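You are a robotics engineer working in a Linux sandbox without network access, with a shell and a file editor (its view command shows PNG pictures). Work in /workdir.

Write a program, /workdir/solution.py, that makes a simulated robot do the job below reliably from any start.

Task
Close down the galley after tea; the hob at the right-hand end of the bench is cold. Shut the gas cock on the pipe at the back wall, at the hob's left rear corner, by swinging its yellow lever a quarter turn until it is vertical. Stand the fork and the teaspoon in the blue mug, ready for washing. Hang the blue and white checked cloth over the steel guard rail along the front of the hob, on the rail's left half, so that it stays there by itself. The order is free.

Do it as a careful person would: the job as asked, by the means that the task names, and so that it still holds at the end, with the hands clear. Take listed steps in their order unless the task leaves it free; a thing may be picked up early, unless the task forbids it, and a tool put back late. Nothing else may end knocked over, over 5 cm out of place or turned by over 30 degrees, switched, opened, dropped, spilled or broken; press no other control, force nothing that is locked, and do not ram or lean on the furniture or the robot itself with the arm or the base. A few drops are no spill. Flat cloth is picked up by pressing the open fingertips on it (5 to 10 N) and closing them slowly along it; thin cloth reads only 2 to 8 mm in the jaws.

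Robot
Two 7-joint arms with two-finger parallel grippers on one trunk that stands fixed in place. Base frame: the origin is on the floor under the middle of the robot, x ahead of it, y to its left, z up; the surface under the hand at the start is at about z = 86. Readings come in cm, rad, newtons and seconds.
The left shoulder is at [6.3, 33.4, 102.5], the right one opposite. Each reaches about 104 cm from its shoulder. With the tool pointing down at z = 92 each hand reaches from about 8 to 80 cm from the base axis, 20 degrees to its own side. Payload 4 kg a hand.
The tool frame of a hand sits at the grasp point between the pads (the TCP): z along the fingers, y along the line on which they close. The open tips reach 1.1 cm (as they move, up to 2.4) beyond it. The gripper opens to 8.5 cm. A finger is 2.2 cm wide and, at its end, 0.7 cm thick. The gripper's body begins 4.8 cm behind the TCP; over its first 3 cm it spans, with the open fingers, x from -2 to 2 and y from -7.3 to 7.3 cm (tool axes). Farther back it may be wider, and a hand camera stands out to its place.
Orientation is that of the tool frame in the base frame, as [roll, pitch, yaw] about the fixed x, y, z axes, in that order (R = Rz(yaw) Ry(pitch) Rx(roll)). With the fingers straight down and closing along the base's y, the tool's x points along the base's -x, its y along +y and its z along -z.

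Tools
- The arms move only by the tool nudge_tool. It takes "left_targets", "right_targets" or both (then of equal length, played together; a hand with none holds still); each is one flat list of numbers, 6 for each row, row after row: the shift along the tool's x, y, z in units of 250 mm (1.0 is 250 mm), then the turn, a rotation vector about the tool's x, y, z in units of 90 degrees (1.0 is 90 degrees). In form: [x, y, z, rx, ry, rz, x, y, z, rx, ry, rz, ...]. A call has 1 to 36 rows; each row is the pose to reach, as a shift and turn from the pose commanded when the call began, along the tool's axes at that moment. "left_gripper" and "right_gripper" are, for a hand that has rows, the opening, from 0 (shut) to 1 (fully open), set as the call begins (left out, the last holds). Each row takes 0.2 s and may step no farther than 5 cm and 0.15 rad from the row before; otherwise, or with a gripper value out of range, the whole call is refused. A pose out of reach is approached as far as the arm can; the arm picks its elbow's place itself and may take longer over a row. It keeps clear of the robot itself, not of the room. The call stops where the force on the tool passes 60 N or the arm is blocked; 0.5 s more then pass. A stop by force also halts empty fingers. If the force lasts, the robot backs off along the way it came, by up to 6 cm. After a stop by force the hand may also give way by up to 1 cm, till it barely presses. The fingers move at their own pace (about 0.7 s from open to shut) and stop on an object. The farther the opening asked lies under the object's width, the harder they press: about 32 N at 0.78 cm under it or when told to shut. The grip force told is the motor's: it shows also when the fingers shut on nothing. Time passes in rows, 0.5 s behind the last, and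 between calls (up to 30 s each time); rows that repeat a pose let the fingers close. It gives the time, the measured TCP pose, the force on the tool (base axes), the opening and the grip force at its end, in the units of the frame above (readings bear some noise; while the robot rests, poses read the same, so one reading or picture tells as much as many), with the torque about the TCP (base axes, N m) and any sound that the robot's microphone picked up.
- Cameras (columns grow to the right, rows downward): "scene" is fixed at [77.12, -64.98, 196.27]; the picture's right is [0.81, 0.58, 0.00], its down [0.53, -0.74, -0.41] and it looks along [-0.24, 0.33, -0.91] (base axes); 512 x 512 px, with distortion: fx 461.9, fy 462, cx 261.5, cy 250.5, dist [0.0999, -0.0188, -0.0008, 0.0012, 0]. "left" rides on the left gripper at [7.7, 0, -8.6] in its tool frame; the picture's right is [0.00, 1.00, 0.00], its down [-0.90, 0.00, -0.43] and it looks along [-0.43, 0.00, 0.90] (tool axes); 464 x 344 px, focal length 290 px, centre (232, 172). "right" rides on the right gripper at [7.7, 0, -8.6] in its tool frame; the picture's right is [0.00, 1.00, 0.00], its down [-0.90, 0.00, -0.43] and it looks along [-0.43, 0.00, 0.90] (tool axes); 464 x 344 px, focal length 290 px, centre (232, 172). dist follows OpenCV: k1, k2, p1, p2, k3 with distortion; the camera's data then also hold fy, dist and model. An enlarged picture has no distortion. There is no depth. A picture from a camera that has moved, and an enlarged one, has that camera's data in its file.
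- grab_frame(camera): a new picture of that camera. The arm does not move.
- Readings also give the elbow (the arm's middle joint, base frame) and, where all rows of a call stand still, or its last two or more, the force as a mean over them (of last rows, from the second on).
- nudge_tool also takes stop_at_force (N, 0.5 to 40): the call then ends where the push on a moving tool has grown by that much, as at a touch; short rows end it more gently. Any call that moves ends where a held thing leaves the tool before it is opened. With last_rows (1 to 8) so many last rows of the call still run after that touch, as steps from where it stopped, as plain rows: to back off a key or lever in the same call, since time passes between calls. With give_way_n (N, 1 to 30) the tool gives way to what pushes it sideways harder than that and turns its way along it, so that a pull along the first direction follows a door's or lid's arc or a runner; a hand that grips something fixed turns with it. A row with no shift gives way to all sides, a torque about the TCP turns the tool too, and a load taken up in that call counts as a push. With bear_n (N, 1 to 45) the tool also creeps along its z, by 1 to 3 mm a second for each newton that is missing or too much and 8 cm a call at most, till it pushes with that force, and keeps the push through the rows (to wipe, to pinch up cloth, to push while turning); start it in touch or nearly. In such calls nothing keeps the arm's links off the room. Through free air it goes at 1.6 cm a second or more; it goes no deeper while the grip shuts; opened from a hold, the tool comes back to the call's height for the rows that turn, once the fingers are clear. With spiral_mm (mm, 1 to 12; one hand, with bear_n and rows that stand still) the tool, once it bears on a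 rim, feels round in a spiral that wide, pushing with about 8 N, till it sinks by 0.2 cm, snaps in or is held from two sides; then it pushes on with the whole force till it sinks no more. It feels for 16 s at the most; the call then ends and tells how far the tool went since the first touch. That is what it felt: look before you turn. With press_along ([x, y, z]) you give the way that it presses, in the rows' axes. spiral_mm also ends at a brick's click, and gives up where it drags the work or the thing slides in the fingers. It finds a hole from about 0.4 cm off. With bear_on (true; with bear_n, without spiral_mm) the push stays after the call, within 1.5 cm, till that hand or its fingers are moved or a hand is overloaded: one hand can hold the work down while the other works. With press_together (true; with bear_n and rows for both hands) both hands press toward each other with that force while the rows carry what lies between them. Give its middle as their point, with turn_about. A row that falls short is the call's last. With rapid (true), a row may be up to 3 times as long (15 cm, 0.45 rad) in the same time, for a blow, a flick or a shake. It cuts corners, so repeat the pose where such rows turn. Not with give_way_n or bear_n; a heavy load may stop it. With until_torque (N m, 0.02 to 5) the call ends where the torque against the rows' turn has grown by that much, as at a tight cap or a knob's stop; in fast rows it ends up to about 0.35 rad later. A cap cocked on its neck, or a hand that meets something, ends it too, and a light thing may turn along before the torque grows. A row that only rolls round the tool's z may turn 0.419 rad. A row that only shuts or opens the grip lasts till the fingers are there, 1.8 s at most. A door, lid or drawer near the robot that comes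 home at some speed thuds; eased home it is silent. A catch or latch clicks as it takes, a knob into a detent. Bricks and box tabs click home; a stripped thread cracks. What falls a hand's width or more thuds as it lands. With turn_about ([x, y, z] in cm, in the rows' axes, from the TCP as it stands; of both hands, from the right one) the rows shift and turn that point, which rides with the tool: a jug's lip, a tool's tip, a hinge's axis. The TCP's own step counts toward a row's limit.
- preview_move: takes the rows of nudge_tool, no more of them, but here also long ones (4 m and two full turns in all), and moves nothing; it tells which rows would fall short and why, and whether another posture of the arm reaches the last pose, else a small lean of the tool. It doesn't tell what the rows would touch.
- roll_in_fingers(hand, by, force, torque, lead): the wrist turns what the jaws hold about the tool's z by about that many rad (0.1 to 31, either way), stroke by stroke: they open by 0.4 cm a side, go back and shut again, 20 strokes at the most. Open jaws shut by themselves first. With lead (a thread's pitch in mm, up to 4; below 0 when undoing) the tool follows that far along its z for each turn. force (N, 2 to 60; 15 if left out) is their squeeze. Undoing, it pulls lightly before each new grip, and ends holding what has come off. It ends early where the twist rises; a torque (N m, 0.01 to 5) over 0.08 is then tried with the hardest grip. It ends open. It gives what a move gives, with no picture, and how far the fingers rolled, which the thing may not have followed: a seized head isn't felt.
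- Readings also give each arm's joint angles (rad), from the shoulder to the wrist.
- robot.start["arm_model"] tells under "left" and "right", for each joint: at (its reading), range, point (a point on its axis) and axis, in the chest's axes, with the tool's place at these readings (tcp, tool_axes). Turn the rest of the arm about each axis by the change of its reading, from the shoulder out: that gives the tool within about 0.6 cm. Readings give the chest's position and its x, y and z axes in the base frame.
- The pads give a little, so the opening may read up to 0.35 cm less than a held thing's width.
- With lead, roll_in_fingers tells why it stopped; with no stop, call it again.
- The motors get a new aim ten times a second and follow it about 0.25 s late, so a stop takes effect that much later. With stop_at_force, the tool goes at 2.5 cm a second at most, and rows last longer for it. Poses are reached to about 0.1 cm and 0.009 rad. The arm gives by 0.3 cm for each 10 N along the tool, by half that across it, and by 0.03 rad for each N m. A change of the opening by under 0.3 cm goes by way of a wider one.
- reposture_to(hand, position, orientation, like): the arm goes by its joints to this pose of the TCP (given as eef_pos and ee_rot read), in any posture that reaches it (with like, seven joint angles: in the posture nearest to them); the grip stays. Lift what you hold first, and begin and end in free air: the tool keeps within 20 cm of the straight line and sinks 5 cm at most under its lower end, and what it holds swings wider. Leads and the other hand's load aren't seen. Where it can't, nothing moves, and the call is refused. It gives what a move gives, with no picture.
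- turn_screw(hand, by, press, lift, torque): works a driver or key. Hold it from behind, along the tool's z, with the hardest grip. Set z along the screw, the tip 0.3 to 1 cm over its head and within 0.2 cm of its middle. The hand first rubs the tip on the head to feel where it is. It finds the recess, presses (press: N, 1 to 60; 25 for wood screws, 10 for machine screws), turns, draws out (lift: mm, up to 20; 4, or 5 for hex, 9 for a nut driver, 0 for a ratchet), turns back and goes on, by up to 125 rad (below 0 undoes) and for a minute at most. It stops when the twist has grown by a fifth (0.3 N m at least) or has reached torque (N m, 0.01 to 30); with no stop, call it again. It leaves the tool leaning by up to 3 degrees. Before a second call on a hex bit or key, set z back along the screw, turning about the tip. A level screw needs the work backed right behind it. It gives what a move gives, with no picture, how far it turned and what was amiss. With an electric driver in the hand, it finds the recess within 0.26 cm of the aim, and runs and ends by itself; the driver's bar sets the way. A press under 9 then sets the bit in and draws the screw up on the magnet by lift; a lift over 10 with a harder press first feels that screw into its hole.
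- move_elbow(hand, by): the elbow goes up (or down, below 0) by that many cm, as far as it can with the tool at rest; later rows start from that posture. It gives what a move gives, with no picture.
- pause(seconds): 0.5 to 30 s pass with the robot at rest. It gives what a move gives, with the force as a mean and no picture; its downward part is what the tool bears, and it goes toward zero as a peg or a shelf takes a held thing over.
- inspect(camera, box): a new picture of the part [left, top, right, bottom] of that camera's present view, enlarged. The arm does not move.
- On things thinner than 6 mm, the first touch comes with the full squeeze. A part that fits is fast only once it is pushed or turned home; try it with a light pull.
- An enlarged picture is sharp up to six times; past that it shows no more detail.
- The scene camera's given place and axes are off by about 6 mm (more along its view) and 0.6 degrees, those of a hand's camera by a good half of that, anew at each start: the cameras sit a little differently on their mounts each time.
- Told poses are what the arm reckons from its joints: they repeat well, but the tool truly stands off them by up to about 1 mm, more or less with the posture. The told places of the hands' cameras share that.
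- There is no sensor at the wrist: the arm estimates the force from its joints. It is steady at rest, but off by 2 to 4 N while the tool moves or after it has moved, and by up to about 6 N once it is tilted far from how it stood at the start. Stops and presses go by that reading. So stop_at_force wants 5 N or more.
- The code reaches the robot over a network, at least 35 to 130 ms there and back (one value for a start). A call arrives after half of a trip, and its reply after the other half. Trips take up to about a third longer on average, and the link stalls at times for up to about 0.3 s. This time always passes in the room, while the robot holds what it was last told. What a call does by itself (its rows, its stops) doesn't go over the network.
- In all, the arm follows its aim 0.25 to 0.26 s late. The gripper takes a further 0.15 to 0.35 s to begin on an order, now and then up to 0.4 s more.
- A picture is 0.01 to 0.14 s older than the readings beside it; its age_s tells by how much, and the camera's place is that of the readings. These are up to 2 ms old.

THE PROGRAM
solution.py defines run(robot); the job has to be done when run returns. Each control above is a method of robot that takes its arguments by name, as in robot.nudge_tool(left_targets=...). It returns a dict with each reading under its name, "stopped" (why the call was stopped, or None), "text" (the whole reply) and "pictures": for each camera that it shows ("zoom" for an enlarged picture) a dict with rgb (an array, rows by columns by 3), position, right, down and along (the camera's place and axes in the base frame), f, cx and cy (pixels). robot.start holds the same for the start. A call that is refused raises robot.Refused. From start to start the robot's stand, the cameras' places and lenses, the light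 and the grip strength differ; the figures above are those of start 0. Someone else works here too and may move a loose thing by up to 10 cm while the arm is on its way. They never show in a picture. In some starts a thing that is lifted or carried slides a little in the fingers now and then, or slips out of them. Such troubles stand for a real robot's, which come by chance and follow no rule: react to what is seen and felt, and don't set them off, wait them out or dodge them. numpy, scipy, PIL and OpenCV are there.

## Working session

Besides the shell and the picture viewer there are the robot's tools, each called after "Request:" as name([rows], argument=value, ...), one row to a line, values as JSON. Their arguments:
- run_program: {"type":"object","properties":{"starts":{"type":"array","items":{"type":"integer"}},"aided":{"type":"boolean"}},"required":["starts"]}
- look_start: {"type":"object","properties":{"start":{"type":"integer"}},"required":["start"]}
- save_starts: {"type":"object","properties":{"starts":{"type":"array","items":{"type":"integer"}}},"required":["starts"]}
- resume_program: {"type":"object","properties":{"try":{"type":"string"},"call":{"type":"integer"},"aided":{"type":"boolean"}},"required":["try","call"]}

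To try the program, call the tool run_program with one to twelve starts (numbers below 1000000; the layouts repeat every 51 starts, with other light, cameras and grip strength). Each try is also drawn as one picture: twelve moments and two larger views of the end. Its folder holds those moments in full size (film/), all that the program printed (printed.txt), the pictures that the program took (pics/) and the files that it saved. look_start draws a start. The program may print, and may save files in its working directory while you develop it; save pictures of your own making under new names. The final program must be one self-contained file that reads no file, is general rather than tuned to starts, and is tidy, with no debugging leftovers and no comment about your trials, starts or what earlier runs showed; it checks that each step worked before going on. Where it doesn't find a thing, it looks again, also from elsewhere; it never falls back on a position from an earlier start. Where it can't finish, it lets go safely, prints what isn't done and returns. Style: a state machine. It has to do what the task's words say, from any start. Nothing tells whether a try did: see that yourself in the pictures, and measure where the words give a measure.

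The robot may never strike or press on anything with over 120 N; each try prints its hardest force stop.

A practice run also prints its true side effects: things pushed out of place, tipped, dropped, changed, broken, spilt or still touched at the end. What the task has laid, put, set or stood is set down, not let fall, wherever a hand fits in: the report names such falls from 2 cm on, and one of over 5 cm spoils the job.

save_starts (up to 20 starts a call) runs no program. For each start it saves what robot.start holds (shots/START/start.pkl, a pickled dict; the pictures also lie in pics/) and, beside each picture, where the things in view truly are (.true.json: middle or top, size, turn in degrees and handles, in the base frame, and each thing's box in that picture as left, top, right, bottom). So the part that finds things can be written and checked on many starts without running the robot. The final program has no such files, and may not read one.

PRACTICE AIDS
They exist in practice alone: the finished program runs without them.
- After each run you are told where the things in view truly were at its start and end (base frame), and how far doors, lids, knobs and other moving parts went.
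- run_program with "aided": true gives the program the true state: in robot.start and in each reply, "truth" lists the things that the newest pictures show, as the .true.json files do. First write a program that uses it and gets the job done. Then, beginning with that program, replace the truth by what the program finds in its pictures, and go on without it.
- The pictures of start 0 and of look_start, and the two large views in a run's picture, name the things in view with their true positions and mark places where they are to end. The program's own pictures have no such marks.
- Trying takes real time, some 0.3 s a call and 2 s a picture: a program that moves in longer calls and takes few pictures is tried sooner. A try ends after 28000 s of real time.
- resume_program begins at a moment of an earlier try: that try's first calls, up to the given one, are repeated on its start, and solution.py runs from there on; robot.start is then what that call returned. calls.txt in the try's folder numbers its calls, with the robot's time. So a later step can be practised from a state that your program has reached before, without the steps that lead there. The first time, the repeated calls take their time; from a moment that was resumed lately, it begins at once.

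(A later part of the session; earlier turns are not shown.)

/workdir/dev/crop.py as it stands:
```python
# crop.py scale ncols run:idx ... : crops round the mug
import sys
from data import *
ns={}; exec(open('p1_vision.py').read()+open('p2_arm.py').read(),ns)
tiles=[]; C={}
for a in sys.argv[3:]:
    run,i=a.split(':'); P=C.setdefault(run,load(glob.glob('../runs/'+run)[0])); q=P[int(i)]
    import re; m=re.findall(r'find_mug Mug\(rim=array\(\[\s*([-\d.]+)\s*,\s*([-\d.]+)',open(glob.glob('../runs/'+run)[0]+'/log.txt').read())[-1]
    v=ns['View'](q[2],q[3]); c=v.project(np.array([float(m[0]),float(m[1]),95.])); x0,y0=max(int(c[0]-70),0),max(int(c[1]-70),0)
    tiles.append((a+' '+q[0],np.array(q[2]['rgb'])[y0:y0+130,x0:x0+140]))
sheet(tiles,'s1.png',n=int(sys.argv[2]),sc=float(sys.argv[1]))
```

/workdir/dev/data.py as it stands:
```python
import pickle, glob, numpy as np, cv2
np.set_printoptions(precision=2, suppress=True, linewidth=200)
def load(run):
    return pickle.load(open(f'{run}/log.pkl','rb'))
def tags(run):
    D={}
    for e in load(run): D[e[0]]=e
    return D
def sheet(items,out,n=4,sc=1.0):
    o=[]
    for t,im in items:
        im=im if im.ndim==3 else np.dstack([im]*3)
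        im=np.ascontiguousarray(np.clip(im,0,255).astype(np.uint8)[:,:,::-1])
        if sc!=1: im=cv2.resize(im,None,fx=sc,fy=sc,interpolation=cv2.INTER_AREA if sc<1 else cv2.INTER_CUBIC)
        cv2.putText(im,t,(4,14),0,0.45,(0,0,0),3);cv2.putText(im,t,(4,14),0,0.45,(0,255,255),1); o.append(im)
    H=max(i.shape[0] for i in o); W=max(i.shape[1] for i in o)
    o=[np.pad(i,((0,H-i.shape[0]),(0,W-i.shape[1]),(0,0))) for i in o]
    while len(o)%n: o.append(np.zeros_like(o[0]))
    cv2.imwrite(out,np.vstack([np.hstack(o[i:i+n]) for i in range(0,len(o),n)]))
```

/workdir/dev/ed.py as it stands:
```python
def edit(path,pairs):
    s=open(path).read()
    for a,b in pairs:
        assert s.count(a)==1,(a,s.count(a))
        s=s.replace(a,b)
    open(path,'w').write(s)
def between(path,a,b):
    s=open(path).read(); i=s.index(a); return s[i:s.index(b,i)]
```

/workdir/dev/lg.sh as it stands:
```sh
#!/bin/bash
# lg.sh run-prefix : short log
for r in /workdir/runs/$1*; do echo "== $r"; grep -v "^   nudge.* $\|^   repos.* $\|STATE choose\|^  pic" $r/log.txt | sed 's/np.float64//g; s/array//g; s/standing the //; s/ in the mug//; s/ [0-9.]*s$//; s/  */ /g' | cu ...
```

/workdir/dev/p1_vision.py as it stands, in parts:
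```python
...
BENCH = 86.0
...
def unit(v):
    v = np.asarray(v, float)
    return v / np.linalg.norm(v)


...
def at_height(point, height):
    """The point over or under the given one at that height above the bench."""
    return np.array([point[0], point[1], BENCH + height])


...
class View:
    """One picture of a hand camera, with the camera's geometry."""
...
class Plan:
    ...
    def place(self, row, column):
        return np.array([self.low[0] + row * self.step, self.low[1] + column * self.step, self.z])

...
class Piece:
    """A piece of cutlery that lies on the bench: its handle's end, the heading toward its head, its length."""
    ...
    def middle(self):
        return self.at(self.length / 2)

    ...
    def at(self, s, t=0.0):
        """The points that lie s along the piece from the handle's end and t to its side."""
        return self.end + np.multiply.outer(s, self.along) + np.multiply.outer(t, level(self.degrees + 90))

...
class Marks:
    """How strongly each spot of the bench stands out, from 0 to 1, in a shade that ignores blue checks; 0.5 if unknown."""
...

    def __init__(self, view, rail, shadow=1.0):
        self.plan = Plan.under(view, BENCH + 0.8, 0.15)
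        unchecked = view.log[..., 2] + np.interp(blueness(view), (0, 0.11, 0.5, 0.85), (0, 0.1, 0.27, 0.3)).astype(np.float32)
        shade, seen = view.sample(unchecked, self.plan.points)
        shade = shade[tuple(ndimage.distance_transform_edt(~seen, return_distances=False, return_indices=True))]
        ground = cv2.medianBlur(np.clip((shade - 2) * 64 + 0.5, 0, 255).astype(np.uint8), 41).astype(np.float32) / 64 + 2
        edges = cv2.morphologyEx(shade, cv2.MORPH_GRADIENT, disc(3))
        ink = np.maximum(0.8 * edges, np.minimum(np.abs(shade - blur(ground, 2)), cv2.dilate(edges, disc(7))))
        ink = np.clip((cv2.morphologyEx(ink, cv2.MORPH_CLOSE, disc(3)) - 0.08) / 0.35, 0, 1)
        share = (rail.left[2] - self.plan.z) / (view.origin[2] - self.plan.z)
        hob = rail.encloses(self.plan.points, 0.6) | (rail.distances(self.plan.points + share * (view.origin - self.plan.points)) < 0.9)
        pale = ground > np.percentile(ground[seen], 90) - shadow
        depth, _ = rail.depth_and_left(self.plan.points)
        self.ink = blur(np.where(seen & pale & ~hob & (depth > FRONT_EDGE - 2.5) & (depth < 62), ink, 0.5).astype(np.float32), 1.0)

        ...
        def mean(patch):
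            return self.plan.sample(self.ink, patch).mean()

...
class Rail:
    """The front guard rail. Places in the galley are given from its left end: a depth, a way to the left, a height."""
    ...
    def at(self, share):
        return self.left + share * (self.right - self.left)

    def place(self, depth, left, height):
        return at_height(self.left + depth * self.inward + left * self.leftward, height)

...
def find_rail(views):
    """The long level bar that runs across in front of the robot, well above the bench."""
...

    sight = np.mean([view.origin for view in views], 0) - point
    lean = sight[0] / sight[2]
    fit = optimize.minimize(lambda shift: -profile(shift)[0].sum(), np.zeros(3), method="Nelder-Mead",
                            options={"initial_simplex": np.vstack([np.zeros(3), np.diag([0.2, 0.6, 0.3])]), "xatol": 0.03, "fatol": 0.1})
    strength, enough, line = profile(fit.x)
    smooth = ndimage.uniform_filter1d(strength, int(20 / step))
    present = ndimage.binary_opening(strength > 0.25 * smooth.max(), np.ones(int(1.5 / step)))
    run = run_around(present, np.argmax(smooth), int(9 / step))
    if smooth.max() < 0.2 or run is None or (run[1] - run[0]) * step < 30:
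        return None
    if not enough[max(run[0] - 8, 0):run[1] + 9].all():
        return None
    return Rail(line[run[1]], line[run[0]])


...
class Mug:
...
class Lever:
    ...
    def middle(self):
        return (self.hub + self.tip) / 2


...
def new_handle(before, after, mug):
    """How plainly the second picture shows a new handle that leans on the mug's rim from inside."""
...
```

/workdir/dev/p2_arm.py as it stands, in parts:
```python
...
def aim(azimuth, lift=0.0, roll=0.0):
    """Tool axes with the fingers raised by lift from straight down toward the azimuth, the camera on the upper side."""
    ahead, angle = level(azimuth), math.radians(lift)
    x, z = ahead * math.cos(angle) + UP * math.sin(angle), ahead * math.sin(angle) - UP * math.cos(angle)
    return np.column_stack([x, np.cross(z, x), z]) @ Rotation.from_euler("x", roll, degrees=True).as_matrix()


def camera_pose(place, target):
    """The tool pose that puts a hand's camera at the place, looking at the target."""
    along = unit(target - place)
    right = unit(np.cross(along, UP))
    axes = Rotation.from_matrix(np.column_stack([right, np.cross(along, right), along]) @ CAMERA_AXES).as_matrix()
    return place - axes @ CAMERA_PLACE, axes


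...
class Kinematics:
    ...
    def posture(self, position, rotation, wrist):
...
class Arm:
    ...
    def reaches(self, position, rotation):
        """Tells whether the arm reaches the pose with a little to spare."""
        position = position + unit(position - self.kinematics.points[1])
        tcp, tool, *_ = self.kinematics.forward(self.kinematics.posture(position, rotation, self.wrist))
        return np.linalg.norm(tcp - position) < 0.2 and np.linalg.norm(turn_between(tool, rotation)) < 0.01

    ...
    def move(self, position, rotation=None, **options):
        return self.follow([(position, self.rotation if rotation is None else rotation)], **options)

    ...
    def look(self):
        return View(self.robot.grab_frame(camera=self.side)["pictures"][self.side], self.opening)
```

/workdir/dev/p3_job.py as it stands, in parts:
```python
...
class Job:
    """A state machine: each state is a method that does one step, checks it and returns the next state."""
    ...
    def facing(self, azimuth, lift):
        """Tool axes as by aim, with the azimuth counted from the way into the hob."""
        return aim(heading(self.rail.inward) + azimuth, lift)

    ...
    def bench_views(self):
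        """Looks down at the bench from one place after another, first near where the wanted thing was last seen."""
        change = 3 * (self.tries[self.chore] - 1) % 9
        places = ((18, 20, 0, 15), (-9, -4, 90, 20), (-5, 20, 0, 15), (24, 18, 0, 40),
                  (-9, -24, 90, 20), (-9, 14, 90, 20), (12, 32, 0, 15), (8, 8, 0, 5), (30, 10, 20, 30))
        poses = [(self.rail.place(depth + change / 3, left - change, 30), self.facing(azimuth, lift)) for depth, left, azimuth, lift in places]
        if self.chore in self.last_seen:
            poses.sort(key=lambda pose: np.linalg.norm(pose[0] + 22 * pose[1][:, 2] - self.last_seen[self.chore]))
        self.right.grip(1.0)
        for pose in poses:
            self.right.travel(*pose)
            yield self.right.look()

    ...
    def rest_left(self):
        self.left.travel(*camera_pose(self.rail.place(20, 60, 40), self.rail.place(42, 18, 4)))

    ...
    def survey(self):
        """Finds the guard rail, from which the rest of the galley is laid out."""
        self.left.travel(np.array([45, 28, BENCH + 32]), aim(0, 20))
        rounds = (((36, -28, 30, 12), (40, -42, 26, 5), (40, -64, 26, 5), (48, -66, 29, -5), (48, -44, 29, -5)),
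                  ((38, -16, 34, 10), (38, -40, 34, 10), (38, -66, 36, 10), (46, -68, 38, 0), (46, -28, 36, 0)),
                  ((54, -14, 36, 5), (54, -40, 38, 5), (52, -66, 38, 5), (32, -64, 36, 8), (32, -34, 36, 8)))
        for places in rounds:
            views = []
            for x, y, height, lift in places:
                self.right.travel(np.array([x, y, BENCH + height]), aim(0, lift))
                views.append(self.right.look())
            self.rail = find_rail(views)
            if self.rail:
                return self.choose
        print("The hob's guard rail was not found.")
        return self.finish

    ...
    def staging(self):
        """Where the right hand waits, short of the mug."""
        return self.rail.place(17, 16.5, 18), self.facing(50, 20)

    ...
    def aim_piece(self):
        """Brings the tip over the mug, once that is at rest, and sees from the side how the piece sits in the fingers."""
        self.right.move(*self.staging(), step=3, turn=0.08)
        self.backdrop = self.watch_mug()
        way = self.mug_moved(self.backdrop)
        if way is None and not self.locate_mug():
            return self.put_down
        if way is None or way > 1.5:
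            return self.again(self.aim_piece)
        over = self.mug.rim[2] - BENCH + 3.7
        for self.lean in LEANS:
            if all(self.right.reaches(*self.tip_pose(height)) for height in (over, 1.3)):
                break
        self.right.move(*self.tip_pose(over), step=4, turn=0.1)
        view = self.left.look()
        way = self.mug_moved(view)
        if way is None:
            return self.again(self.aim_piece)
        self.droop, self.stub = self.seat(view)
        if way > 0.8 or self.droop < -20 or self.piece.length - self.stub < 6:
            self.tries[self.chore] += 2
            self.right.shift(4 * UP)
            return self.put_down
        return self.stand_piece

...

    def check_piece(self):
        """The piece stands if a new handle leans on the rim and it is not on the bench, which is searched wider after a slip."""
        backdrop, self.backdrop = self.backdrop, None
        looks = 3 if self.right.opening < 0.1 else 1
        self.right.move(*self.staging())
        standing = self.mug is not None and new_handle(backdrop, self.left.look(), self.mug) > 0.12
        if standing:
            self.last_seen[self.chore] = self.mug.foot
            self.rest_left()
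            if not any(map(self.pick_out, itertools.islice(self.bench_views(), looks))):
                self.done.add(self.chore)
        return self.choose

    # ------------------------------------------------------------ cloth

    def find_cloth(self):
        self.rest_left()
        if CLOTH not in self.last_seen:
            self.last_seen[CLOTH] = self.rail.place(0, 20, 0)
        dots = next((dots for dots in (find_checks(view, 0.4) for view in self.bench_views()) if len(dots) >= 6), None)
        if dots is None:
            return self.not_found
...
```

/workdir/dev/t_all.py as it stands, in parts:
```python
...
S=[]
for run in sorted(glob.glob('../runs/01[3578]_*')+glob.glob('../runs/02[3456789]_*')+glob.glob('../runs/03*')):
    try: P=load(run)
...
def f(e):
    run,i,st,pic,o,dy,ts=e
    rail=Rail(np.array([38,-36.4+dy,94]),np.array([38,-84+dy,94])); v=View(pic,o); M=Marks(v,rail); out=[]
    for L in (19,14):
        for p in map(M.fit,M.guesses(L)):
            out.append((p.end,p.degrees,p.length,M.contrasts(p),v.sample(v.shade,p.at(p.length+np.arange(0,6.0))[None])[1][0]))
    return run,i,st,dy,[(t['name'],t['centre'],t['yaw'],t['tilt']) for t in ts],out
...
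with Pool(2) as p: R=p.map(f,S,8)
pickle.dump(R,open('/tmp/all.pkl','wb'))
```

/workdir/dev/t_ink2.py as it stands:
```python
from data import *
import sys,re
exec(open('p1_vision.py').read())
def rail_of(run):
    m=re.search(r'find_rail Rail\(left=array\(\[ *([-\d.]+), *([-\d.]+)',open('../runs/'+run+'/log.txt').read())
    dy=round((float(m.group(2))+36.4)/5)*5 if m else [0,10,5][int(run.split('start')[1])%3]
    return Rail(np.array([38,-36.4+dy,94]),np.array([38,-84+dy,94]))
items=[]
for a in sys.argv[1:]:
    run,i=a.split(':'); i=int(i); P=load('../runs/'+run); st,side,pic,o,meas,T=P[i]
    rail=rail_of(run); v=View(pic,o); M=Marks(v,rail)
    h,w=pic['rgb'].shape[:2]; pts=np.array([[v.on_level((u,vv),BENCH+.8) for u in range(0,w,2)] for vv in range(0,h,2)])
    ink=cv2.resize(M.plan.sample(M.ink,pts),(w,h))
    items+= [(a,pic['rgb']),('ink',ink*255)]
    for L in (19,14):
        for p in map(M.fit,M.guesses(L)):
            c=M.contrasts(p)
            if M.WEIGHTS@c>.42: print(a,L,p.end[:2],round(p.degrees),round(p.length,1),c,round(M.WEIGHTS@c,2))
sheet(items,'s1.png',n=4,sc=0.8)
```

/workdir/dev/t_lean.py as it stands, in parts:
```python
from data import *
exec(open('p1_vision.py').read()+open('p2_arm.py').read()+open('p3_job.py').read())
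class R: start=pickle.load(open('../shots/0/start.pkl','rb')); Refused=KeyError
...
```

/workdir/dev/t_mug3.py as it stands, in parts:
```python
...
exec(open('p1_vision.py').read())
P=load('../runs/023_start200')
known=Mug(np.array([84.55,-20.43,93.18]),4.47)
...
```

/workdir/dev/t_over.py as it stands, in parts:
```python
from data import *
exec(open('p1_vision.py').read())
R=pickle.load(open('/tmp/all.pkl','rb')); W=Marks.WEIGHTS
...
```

```bash
cd /workdir/dev; cat > t_rail2.py <<'E'
from data import *
import sys
src=open('p1_vision.py').read().replace("    if smooth.max() < 0.2 or run is None","    global DBG; DBG=(strength,enough,line,smooth,run)\n    if smooth.max() < 0.2 or run is None")
exec(src)
items=[]
for a in sys.argv[1:]:
    run,i=a.split(':'); i=int(i); P=load('../runs/'+run); V=[View(p[2],p[3]) for p in P[i:i+5]]
    r=find_rail(V); s,e,line,sm,rn=DBG
    print(a,r,'max',sm.max().round(2),line[rn[0]],line[rn[1]],'enough',line[e][[0,-1],1])
    k=np.nonzero(e)[0]; print(' '.join(f'{line[j,1]:.0f}:{s[j:j+8].mean():.2f}'.replace(':0.',':.') for j in range(k[0],k[-1],8)))
    items+=[(f'{a} {j}',v.rgb) for j,v in enumerate(V)]
sheet(items,'s1.png',n=5,sc=.65)
E
python3 t_rail2.py 038_start213:0 038_start214:0 038_start210:0
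```

```text
038_start213:0 None max 0.83 [ 37.94 -84.76  94.13] [ 38.02 -37.01  94.13] enough [-86.51 -16.76]
-87:.05 -85:.40 -83:.65 -81:.75 -79:.24 -77:-0.01 -75:.43 -73:1.06 -71:.99 -69:.87 -67:.82 -65:.78 -63:.73 -61:.58 -59:.70 -57:.81 -55:.73 -53:.73 -51:.80 -49:.79 -47:.77 -45:.80 -43:.80 -41:.75 -39:.55 -37:.03 -35:-0.00 -33:-0.00 -31:.00 -29:-0.04 -27:-0.03 -25:-0.01 -23:-0.01 -21:-0.01 -19:-0.01
038_start214:0 Rail(left=array([ 38.33, -26.37,  93.81]), right=array([ 38.28, -60.87,  93.81])) max 0.85 [ 38.28 -60.87  93.81] [ 38.33 -26.37  93.81] enough [-86.87 -16.62]
-87:.01 -85:.02 -83:-0.02 -81:-0.01 -79:-0.01 -77:.03 -75:.57 -73:.72 -71:.22 -69:.04 -67:.24 -65:.12 -63:.03 -61:.63 -59:.84 -57:.95 -55:.85 -53:.77 -51:.74 -49:.75 -47:.72 -45:.94 -43:.97 -41:.95 -39:.91 -37:.89 -35:.86 -33:.69 -31:.63 -29:.72 -27:.17 -25:.01 -23:.01 -21:-0.01 -19:.01 -17:-0.02
038_start210:0 Rail(left=array([ 38.26, -36.92,  93.79]), right=array([ 38.23, -84.67,  93.79])) max 0.91 [ 38.23 -84.67  93.79] [ 38.26 -36.92  93.79] enough [-86.92 -16.67]
-87:.00 -85:.39 -83:.70 -81:.89 -79:.53 -77:.03 -75:.19 -73:1.09 -71:1.03 -69:.91 -67:.89 -65:.87 -63:.88 -61:.79 -59:.82 -57:.96 -55:.86 -53:.89 -51:.84 -49:.83 -47:.86 -45:.89 -43:.90 -41:.94 -39:.72 -37:.07 -35:-0.00 -33:-0.01 -31:.00 -29:.01 -27:-0.01 -25:-0.02 -23:-0.03 -21:-0.03 -19:-0.01 -17:-0.01
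```

View /workdir/dev/s1.png

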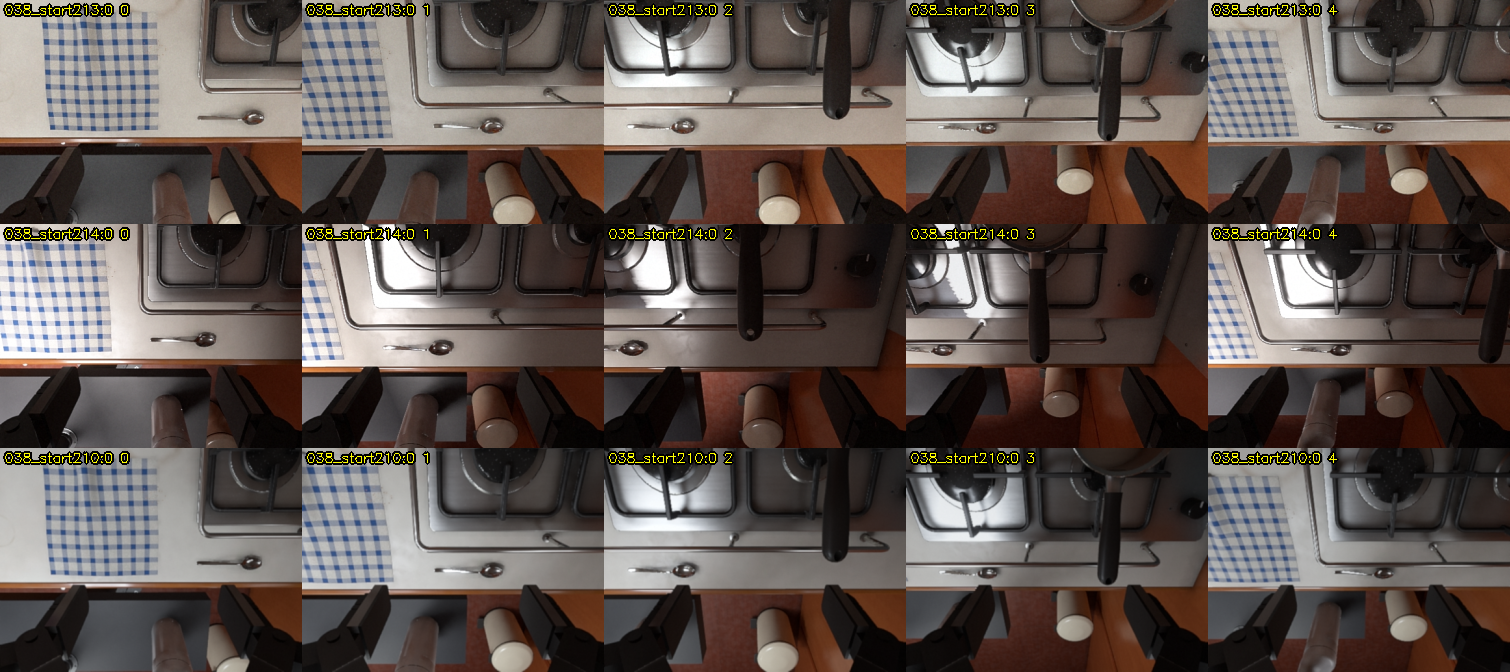

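```bash
cd /workdir/dev; python3 - <<'E'
from ed import *
edit('p1_vision.py',[('int(9 / step))','int(14 / step))')])
edit('p3_job.py',[(between('p3_job.py','        rounds = (((36','        for places in rounds'),
'''        rounds = (((36, -28, 30, 12), (40, -42, 26, 5), (40, -68, 27, 5), (46, -68, 29, -3), (48, -44, 29, -5)),
                  ((38, -16, 33, 10), (38, -40, 33, 10), (36, -70, 32, 10), (44, -68, 31, 2), (46, -28, 33, 0)),
                  ((52, -14, 32, 5), (52, -40, 32, 5), (46, -66, 31, 5), (32, -66, 34, 12), (32, -34, 34, 12)))
''')])
E
cat > t_reach.py <<'E'
from data import *
import re
src=open('p3_job.py').read()
exec(open('p1_vision.py').read()+open('p2_arm.py').read()+src)
class R: start=pickle.load(open('../shots/0/start.pkl','rb')); Refused=KeyError
J=Job(R)
def margin(arm,p,r):
    d=unit(p-arm.kinematics.points[1])
    return max([m for m in (-3,-2,-1,0,1,2,3) if arm.reaches(p+(m-1)*d,r)],default=-9)
def show(tag,arm,poses): print(tag,[margin(arm,*p) for p in poses])
rounds=eval(re.search(r'rounds = (\(\(\(.*?\)\)\))',src,re.S).group(1))
for pl in rounds: show('survey',J.right,[(np.array([x,y,BENCH+h]),aim(0,l)) for x,y,h,l in pl])
for dy in (0,10):
    J.rail=Rail(np.array([38.1,-36.4+dy,94]),np.array([38.1,-84+dy,94])); J.mug=Mug(np.array([84,-24+dy,93.6]),4.4); r=J.rail
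    places=eval(re.search(r'places = (\(\(18.*?\)\))\n',src,re.S).group(1))
    for ch in (0,3,6): show(f'bench {dy} {ch}',J.right,[(r.place(d+ch/3,l-ch,30),J.facing(a,li)) for d,l,a,li in places])
    show('cock',J.right,[(r.place(*p),J.facing(0,92)) for p in ((28, 7, 28), (28, -3, 28), (24, 14, 24), (22, 2, 22), (20, -6, 32), (20, 10, 34))])
    show('mug',J.left,[camera_pose(r.place(*p),r.place(42,18,4)) for p in ((10, 44, 40), (30, 50, 42), (20, 38, 38), (2, 34, 40), (34, 42, 38),(20,60,40))])
    show('watch',J.left,[camera_pose(J.mug.foot+[-18+a,24+b,38],J.mug.foot+[a,b,12]) for a,b in ((0,0),(8,0),(0,-6),(-8,0),(0,8))])
    show('hang',J.left,[camera_pose(r.place(*p),at_height(r.at(.24),14)) for p in ((20, 48, 34), (12, 40, 32), (6, 44, 36))])
    show('cloth',J.right,[(at_height(r.at(.24)+d*r.inward+l*r.leftward,27),J.facing(0,li)) for d,li in ((1,12),(8,-3)) for l in (3,-3)])
E
python3 t_reach.py
```

```text
survey [3, 3, 3, 2, 3]
survey [3, 3, 3, 3, 3]
survey [3, 3, 3, 3, 3]
bench 0 0 [3, 3, 3, 3, 3, 3, 3, 3, 3]
bench 0 3 [3, 3, 3, 3, 1, 3, 3, 3, 3]
bench 0 6 [3, 3, 3, 3, -1, 3, 3, 3, 3]
cock [3, 3, 3, 3, 3, -9]
mug [3, 3, 3, 3, 3, 3]
watch [3, 3, 3, 3, 3]
hang [3, 3, 3]
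cloth [3, 3, 3, 3]
bench 10 0 [3, 3, 3, 3, 3, 3, 3, 3, 3]
bench 10 3 [3, 3, 3, 3, 3, 3, 3, 3, 3]
bench 10 6 [3, 3, 3, 3, 3, 3, 3, 3, 3]
cock [3, 3, 3, 3, 3, 3]
mug [3, 3, 3, 3, 3, 3]
watch [3, 3, 3, 3, 3]
hang [3, 3, 3]
cloth [3, 3, 3, 3]
```

```bash
cd /workdir/dev; python3 - <<'E'
from ed import *
edit('p3_job.py',[('(-9, -24, 90, 20)','(-8, -20, 90, 20)'),('(20, 10, 34))','(26, 10, 32))')])
import glob,re
pos,neg=[],[]
for f in sorted(glob.glob('../runs/02[3-9]*/log.txt')+glob.glob('../runs/03[4-8]*/log.txt')):
    B=open(f).read().split('STATE ')
    for k,b in enumerate(B):
        m=re.search(r'new_handle ([\d.]+)',b)
        if m: (pos if B[k-1].startswith('stand_piece') else neg).append((round(float(m.group(1)),3),f[8:-8].replace('_start',':'),int(re.search(r'pic (\d+)',b).group(1))))
print(len(pos),sorted(pos)[:8]); print(len(neg),[n[0] for n in sorted(neg)])
E
grep -B1 new_handle ../runs/038_start213/log.txt | tail -2; python3 crop.py 3 3 038_start213:55 038_start213:57 038_start213:58
```

```text
58 [(0.038, '026:208', 21), (0.108, '038:213', 58), (0.161, '029:30', 84), (0.169, '026:207', 21), (0.17, '038:217', 34), (0.188, '023:201', 24), (0.19, '023:201', 38), (0.204, '025:31', 102)]
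53 [0.011, 0.011, 0.014, 0.02, 0.021, 0.022, 0.023, 0.023, 0.025, 0.026, 0.026, 0.027, 0.027, 0.03, 0.031, 0.033, 0.036, 0.037, 0.044, 0.044, 0.044, 0.048, 0.055, 0.056, 0.058, 0.058, 0.064, 0.067, 0.068, 0.071, 0.076, 0.082, 0.085, 0.096, 0.097, 0.105, 0.106, 0.121, 0.129, 0.156, 0.167, 0.173, 0.219, 0.221, 0.228, 0.229, 0.231, 0.249, 0.249, 0.258, 0.263, 0.264, 0.277]
  pic 58 left
     new_handle 0.10810495913028717 0.0s
```

View /workdir/dev/s1.png

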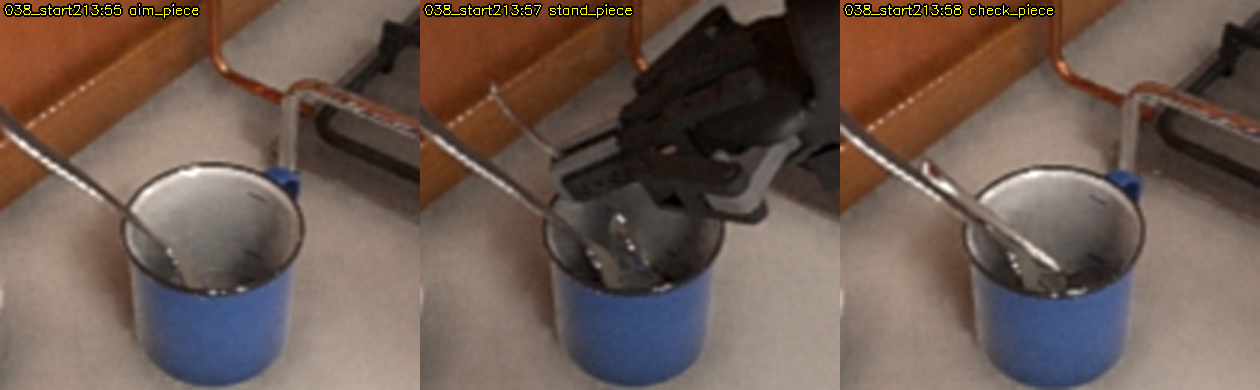

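```bash
cd /workdir/dev; python3 - <<'E'
from ed import *
edit('p3_job.py',[(between('p3_job.py','    def check_piece','    # ------------------------------------------------------------ cloth'),
'''    def check_piece(self):
        """The piece stands if a new handle leans on the rim and it is not on the bench; a slip calls for more proof."""
        backdrop, self.backdrop = self.backdrop, None
        plainly, looks = (0.12, None) if self.right.opening < 0.1 else (0.07, 1)
        self.right.move(*self.staging())
        if self.mug and new_handle(backdrop, self.left.look(), self.mug) > plainly:
            self.last_seen[self.chore] = self.mug.foot
            self.rest_left()
            if not any(map(self.pick_out, itertools.islice(self.bench_views(), looks))):
                self.done.add(self.chore)
        return self.choose

''')])
E
python3 t_reach.py | head -7; python3 t_rail2.py 038_start214:0 | head -1; grep -h "hanging_length\|cloth_over" ../runs/038*/log.txt | awk '{printf "%s %.2f; ", substr($1,1,4), $2}'; ./lg.sh 038_start212 110 | sed -n '/find_piece/,/aim_piece/p' | head -40
```

```text
survey [3, 3, 3, 2, 3]
survey [3, 3, 3, 3, 3]
survey [3, 3, 3, 3, 3]
bench 0 0 [3, 3, 3, 3, 3, 3, 3, 3, 3]
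bench 0 3 [3, 3, 3, 3, 3, 3, 3, 3, 3]
bench 0 6 [3, 3, 3, 3, 1, 3, 3, 3, 3]
cock [3, 3, 3, 3, 3, -9]
038_start214:0 Rail(left=array([ 38.33, -26.37,  93.81]), right=array([ 38.26, -74.87,  93.81])) max 0.85 [ 38.26 -74.87  93.81] [ 38.33 -26.37  93.81] enough [-86.87 -16.62]
hang 19.00; clot 0.26; hang 18.20; clot 0.23; hang 18.00; clot 0.26; hang 17.40; clot 0.25; hang 18.20; clot 0.22; hang 18.20; clot 0.26; hang 17.60; clot 0.00; clot 0.26; hang 18.60; clot 0.24; STATE find_piece t 69.8 call 31 fork
 find_mug Mug(rim=([ 84.22, -19.2 , 93.82]), radius=(4.329904338470948))
 find_mug Mug(rim=([ 84.36, -19.43, 93.68]), radius=(4.334134560610094))
 find_cutlery []
 find_cutlery [(([ 30.7, -33.1]), 270, (14.2))]
 find_cutlery []
 find_cutlery [(([62.85, -4.8 ]), 270, (19.6))]
STATE hover_over_piece t 121.5 call 48 
 find_cutlery [(([62.75, -4.96]), 271, (15.7))]
STATE grasp_piece t 128.9 call 50 
 retrace_handle None
STATE recover t 136.1 call 54 
STATE find_piece t 139.2 call 56 fork
 find_cutlery []
 find_cutlery []
 find_cutlery [(([ 65.09, -11.41]), 273, (18.1))]
STATE hover_over_piece t 153.2 call 64 
 find_cutlery [(([ 65.15, -11.55]), 273, (20.2))]
STATE grasp_piece t 160.9 call 66 
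 retrace_handle (([ 65.35, -11.54]), (272.8))
 find_checks 0
 nudge r [65.67, -17.57, 88.31] o 3.45 F [-1.4, -1.0, 0.7] el 129.78 {'stop_at_force': 7} stopped in row 11 (r
 retrace_handle (([ 65.25, -11.54]), (272.8))
STATE carry_piece t 175.3 call 75 
STATE aim_piece t 179.8 call 77 
STATE find_piece t 223.3 call 112 teaspoon
 find_cutlery []
 find_cutlery [(([ 30.7 , -33.09]), 270, (14.2))]
STATE hover_over_piece t 238.4 call 118 
 find_cutlery [(([ 30.73, -32.72]), 271, (14.2))]
STATE grasp_piece t 240.8 call 120 
 retrace_handle (([ 30.73, -32.72]), (270.7))
 find_checks 0
 nudge r [30.63, -38.77, 88.47] o 3.36 F [-0.8, -0.4, 1.6] el 144.3 {'stop_at_force': 7} stopped in row 9 (rig
 retrace_handle (([ 30.73, -32.72]), (270.7))
STATE carry_piece t 254.7 call 129 
STATE aim_piece t 262.6 call 132 
```

```bash
cd /workdir/dev; grep -E "pic|find_cut" ../runs/038_start212/log.txt | grep -B1 find_cut | grep pic | head -9 | tr '\n' ' '; python3 t_ink2.py 038_start212:14 038_start212:17 038_start212:18 038_start212:20 038_start212:22 038_start212:23| awk '$NF>0.52' | cut -c1-130
```

```text
  pic 14 right   pic 15 right   pic 16 right   pic 17 right   pic 18 right   pic 20 right   pic 21 right   pic 22 right   pic 23 right 038_start212:14 14 [63.22 -4.66] 269 12.6 [0.92 1.   0.99 0.72 0.19 0.42 0.4  0.  ] 0.6
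038_start212:17 19 [62.85 -4.8 ] 270 19.6 [0.93 0.99 0.99 0.49 0.96 0.92 0.7  0.75] 0.85
038_start212:17 14 [63.22 -9.69] 268 14.7 [0.15 0.93 0.94 0.28 0.96 0.8  0.85 0.7 ] 0.68
038_start212:17 14 [62.66 -4.73] 272 12.7 [0.93 0.99 1.   0.99 0.54 0.07 0.16 0.32] 0.7
038_start212:18 19 [62.83 -4.74] 270 16.5 [0.86 0.99 0.99 0.87 0.9  0.91 0.54 0.31] 0.81
038_start212:18 19 [62.83 -4.77] 270 16.5 [0.87 0.99 0.99 0.87 0.9  0.91 0.55 0.29] 0.81
038_start212:18 14 [62.75 -4.96] 271 15.7 [0.9  1.   0.99 0.86 0.87 0.78 0.49 0.45] 0.81
038_start212:22 19 [ 65.09 -11.41] 273 18.1 [0.92 0.99 0.87 0.68 0.69 0.78 0.57 0.4 ] 0.75
038_start212:22 14 [ 64.98 -11.41] 273 13.3 [ 0.93  1.    1.    0.85  0.33 -0.1   0.25  0.48] 0.67
038_start212:22 14 [ 65.54 -15.3 ] 272 14.1 [0.02 0.94 0.67 0.75 0.7  0.77 0.62 0.41] 0.6
038_start212:23 19 [ 65.15 -11.55] 273 20.2 [0.9  0.99 0.95 0.57 0.91 0.92 0.56 0.46] 0.79
038_start212:23 14 [ 65.07 -11.5 ] 273 13.3 [0.91 0.99 1.   0.94 0.54 0.   0.52 0.59] 0.75
038_start212:23 14 [ 65.91 -16.85] 270 14.9 [0.24 0.9  0.96 0.4  0.89 0.84 0.8  0.45] 0.67
```

View /workdir/dev/s1.png

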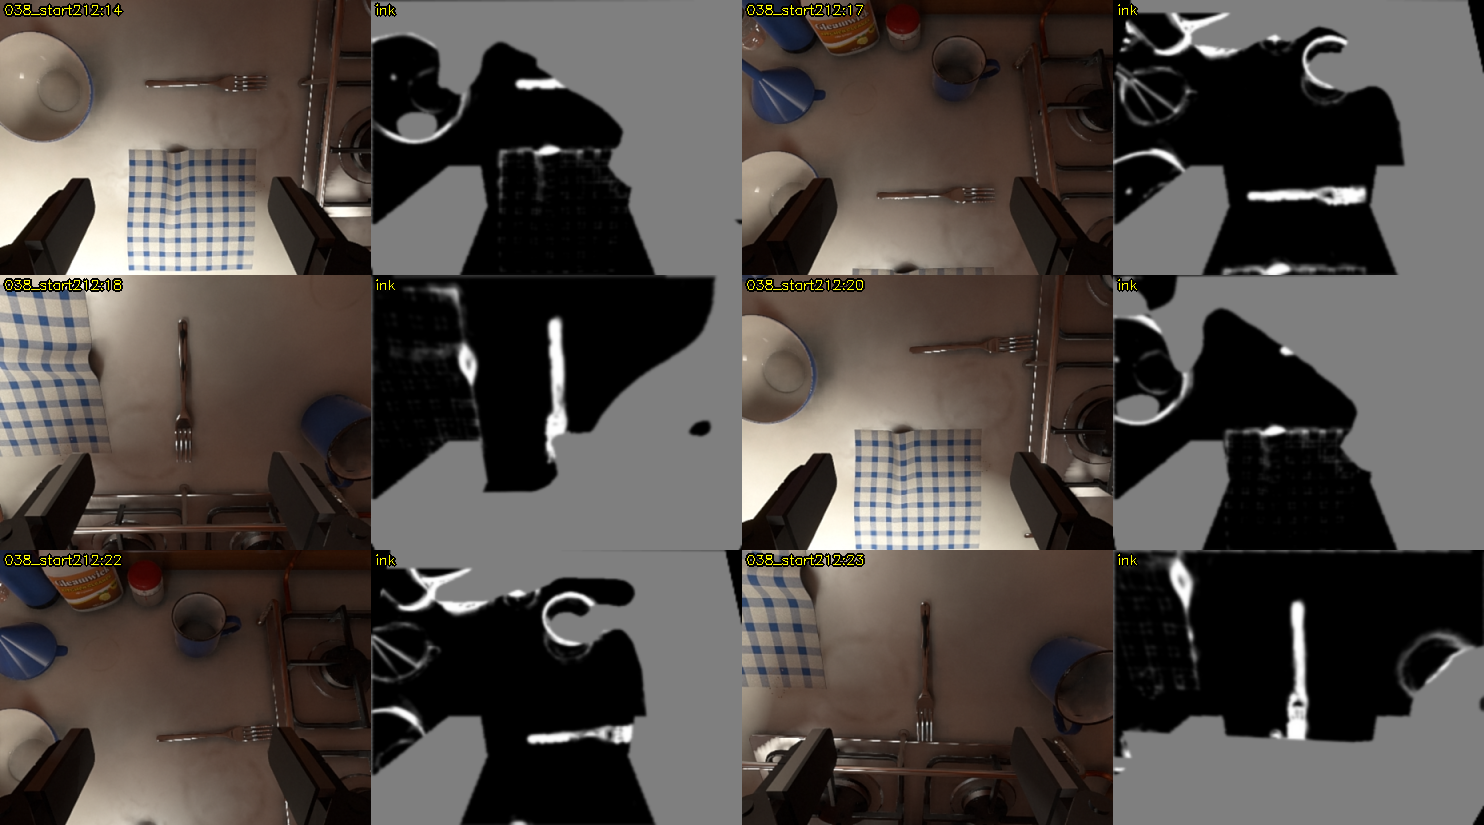

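```bash
cd /workdir/dev; cp /tmp/all.pkl /tmp/all_10.pkl; sed -i 's/M=Marks(v,rail); out/M=Marks(v,rail,float(sys.argv[1])); out/; s#/tmp/all.pkl#/tmp/all_x.pkl#' t_all.py; (time python3 t_all.py 1.8) 2>&1 | tail -4
```

```text
Still running in the background as job /tmp/bash_jobs.1000/018da400bcf3 (pid 9520).
```

```bash
cd /workdir/dev; cat > t_all3.py <<'E'
from data import *
import sys,collections
exec(open('p1_vision.py').read()); W=Marks.WEIGHTS
A={(r[0],r[1]):r for r in pickle.load(open('/tmp/all_10.pkl','rb'))}; B={(r[0],r[1]):r for r in pickle.load(open('/tmp/all_x.pkl','rb'))}
def find(out):
    found=[]
    for end,deg,L,c,seen in sorted(out,key=lambda o:-(W@o[3]+.12*(o[2]>17))):
        p=Piece(end,deg,L); depth=p.middle[0]-38; score=W@c; sh=c[5:7]
        flat=score>.66 and sh.min()>.22; edge=score>.48 and sh.max()>.22 and L>17 and depth>-3
        new=all(np.linalg.norm(p.middle-o.middle)>4.5 for o in found)
        if new and (flat or edge) and c[:5].min()>.22 and c[-1]>.1 and depth<50 and (L>17 or seen[:2].all()): found.append(p)
    for end,deg,L,c,seen in out:
        p=Piece(end,deg,13.5)
        if c[:3].min()>.55 and end[0]-38>-9 and p.at(11)[0]-38<-10.5 and all(np.linalg.norm(p.middle-o.middle)>4.5 for o in found): found.append(p)
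    return [p for p in found if 12<p.length<16 or 17<p.length<23 or (10<p.length and p.end[0]<29)]
def d(ps,dy): return [(int(p.middle[0]),int(p.middle[1]-dy),int(p.degrees),round(float(p.length),1)) for p in ps]
def same(p,q): return np.linalg.norm(p.middle-q.middle)<2.5 and p.is_long==q.is_long
C=collections.Counter(); shown=set()
for k in A:
    run,i,st,dy,ts,_=A[k]; a,b=find(A[k][5]),find(B[k][5])
    for tag,ps,qs in (('lost',a,b),('gain',b,a)):
        for p in ps:
            if not any(same(p,q) for q in qs):
                kind='fork' if p.is_long else 'teaspoon'
                ok=any(t[0]==kind and np.linalg.norm(np.array(t[1][:2])-p.middle[:2])<2.5 for t in ts) if ts else None
                C[tag,ok]+=1; key=(run,tag,tuple((p.middle[:2]/4).round()))
                if (tag,ok) not in (('gain',True),('lost',False)) and key not in shown: shown.add(key); print(tag,ok,run,i,st,d([p],dy))
print(C)
E
python3 t_all3.py | tail -50
```

```text
gain False 015_start19 30 find_ [(62, 19, 177, 18.3)]
lost True 015_start20 12 hover [(30, -49, 310, 14.7)]
gain False 015_start20 12 hover [(29, -48, 309, 18.2)]
gain False 015_start20 30 find_ [(61, 19, 177, 18.2)]
gain False 017_start23 7 hover [(62, -23, 269, 14.1)]
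gain False 017_start24 0 find_ [(25, -76, 91, 19.0)]
gain False 018_start24 0 find_ [(25, -76, 92, 18.7)]
gain None 023_start200 28 find_ [(61, 19, 177, 17.8)]
lost None 023_start201 14 find_ [(63, -17, 269, 14.7)]
gain None 023_start201 14 find_ [(63, -19, 269, 18.9)]
gain False 024_start30 93 check [(61, 18, 177, 17.0)]
gain False 025_start31 8 find_ [(61, 18, 177, 18.7)]
lost True 027_start38 110 hover [(84, -18, 212, 13.4)]
gain False 027_start38 110 hover [(86, -16, 210, 18.4)]
gain False 029_start30 68 find_ [(63, 18, 0, 18.3)]
gain False 029_start31 8 find_ [(61, 18, 177, 18.6)]
gain False 029_start31 22 hover [(83, -27, 115, 19.3)]
gain False 029_start38 82 find_ [(62, 18, 0, 17.4)]
gain False 032_start31 100 find_ [(61, 18, 177, 18.4)]
gain False 033_start30 45 find_ [(63, 18, 1, 18.0)]
Counter({('gain', False): 17, ('lost', False): 6, ('lost', True): 2, ('gain', None): 2, ('lost', None): 1})
```

```bash
cd /workdir/dev; python3 - <<'E'
from ed import *
edit('p1_vision.py',[('''        pale = ground > np.percentile(ground[seen], 90) - shadow
''','''        pale = ground > np.minimum(ndimage.maximum_filter(ground, 81), np.percentile(ground[seen], 90)) - shadow
'''),('shadow=1.0','shadow=0.9')])
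E
python3 t_ink2.py 038_start212:14 038_start212:18 038_start212:20 015_start19:30 029_start30:68 017_start24:0 | awk '$NF>0.52' | cut -c1-130
```

```text
038_start212:14 19 [63.28 -4.77] 270 19.8 [0.91 0.99 0.98 0.46 0.96 0.97 0.64 0.75] 0.84
038_start212:14 14 [ 63.72 -10.1 ] 267 14.3 [0.24 0.88 0.92 0.23 0.96 0.88 0.83 0.69] 0.68
038_start212:14 14 [63.22 -4.73] 270 12.9 [ 0.92  1.    0.99  0.99  0.46 -0.06  0.38  0.21] 0.68
038_start212:18 19 [62.87 -4.9 ] 269 19.5 [0.88 0.99 0.94 0.71 0.96 0.96 0.61 0.36] 0.8
038_start212:18 14 [63.42 -8.91] 266 13.8 [0.38 0.92 0.85 0.8  0.97 0.75 0.89 0.02] 0.68
038_start212:18 14 [62.8 -5. ] 270 15.9 [0.88 1.   0.99 0.87 0.92 0.82 0.53 0.04] 0.77
038_start212:18 14 [62.75 -4.99] 271 15.8 [0.89 1.   0.99 0.86 0.91 0.83 0.51 0.04] 0.77
038_start212:20 19 [ 65.67 -11.35] 272 18.7 [0.9  0.98 0.82 0.65 0.9  0.9  0.7  0.24] 0.76
038_start212:20 14 [ 66.36 -16.16] 269 13.8 [0.26 0.74 0.88 0.65 0.9  0.81 0.87 0.33] 0.66
038_start212:20 14 [ 65.11 -11.6 ] 279 13.8 [ 0.85  0.97  0.98  0.86  0.33  0.38 -0.04  0.08] 0.61
015_start19:30 19 [63.45 -0.07] 270 19.8 [0.92 0.99 0.99 0.77 0.93 0.89 0.67 0.75] 0.88
015_start19:30 14 [63.81 -5.5 ] 267 14.3 [0.16 0.93 0.98 0.68 0.93 0.82 0.83 0.76] 0.75
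015_start19:30 14 [63.06 -0.1 ] 274 14.5 [0.9  0.99 0.99 0.97 0.55 0.65 0.04 0.12] 0.7
029_start30:68 14 [61.36 -3.36] 13 11.2 [0.59 0.8  0.67 0.81 0.27 0.19 0.55 0.48] 0.57
029_start30:68 14 [61.34 -3.36] 12 11.2 [0.59 0.8  0.67 0.81 0.26 0.19 0.55 0.47] 0.57
017_start24:0 19 [ 30.96 -34.19] 271 18.0 [0.   0.13 0.98 0.81 0.94 0.98 0.56 0.89] 0.65
017_start24:0 14 [ 30.95 -38.57] 271 13.6 [0.82 0.99 0.9  0.79 0.94 0.99 0.53 0.9 ] 0.87
017_start24:0 14 [ 37.66 -61.13] 120 15.1 [0.83 0.32 0.   0.01 0.91 0.95 1.   0.92] 0.57
```

View /workdir/dev/s1.png

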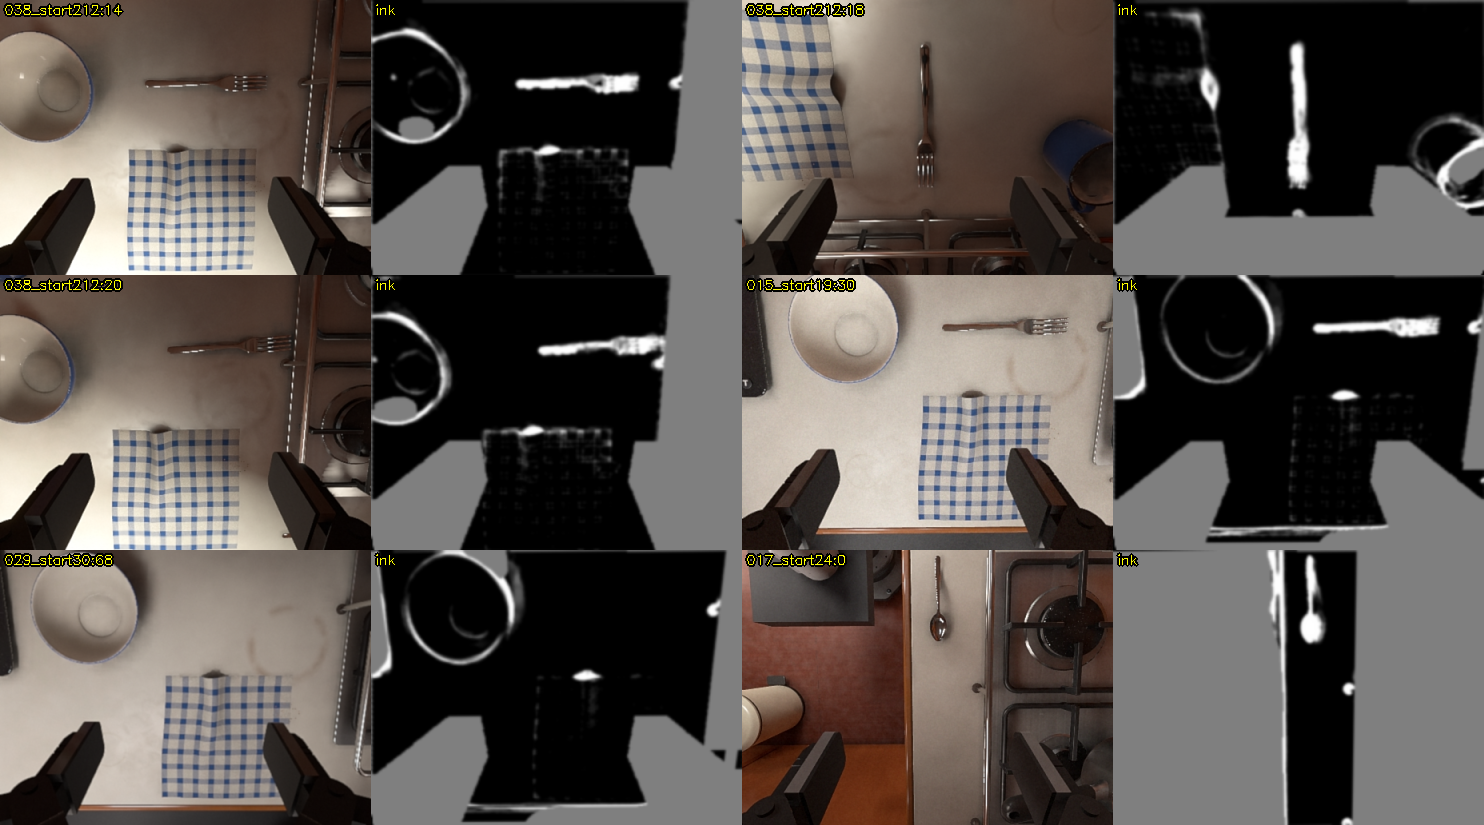

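```bash
cd /workdir/dev; sed -i "s/glob.glob('..\/runs\/03\*')/glob.glob('..\/runs\/03[0-3]*')/" t_all.py; python3 t_all.py 0.9 >/dev/null; python3 t_all3.py | tail -40
```

```text
Still running in the background as job /tmp/bash_jobs.1000/deee9e7dd5c6 (pid 9784).
```

```bash
cat /tmp/bash_jobs.1000/deee9e7dd5c6/stdout; cd /workdir/dev; grep -B3 -A1 "cloth_over_rail None" ../runs/038_start216/log.txt | cut -c1-120; cat > t_cock.py <<'E'
exec(open('t_reach.py').read().split('rounds=eval')[0])
for dy in (0,5,10):
    J.rail=r=Rail(np.array([38.1,-36.4+dy,94]),np.array([38.1,-84+dy,94]))
    for p in ((28, 7, 28), (28, -3, 28), (24, 14, 24), (22, 2, 22), (20, -6, 32), (26, 10, 32),(26,12,28)):
        print(dy,p,J.right.kinematics.posture(r.place(*p),J.facing(0,92),J.right.wrist).round(1), J.right.reaches(r.place(*p),J.facing(0,92)))
E
python3 t_cock.py | head -14
```

```text
gain False 017_start23 7 hover [(62, -23, 269, 14.1)]
lost None 023_start201 14 find_ [(63, -17, 269, 14.7)]
gain None 023_start201 14 find_ [(63, -19, 269, 18.9)]
Counter({('gain', False): 1, ('lost', None): 1, ('gain', None): 1})
  pic 38 right
     find_checks (8, array([ 31.19, -52.71]), array([ 37.79, -45.31])) 0.0s
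     find_checks (9, array([ 31.14, -52.09]), array([ 37.94, -44.89])) 0.0s
     cloth_over_rail None 0.1s
   nudge r [45.7, -45.4, 112.74] o 8.52 F [-2.5, -1.2, 1.8] el 142.91  
0 (28, 7, 28) [ 0.1  0.4  0.   2.3 -0.1 -1.2  0.1] True
0 (28, -3, 28) [-0.2  0.4 -0.   2.3  0.2 -1.2 -0.1] True
0 (24, 14, 24) [ 0.3  0.5 -0.1  2.4  2.7  1.4 -3. ] True
0 (22, 2, 22) [-0.1  0.5 -0.   2.5  0.1 -1.6  0. ] False
0 (20, -6, 32) [ 2.7 -1.9  0.1  2.4 -0.5 -2.   2.8] False
0 (26, 10, 32) [ 0.2  0.3  0.   2.3 -0.3 -1.   0.1] True
0 (26, 12, 28) [ 0.3  0.4  0.   2.3 -0.3 -1.2  0.1] True
5 (28, 7, 28) [ 0.3  0.4  0.   2.3 -0.3 -1.2  0.1] True
5 (28, -3, 28) [-0.1  0.4 -0.   2.3  0.1 -1.2 -0. ] True
5 (24, 14, 24) [ 0.5  0.5 -0.   2.3  2.6  1.4 -3. ] True
5 (22, 2, 22) [ 0.1  0.5 -0.   2.5 -0.1 -1.6  0. ] False
5 (20, -6, 32) [-0.2  0.1 -0.   2.5  0.2 -1.1 -0.1] True
5 (26, 10, 32) [ 0.3  0.3 -0.1  2.3  2.7  1.1 -2.9] True
5 (26, 12, 28) [ 0.4  0.4 -0.1  2.3  2.6  1.2 -2.9] True
```

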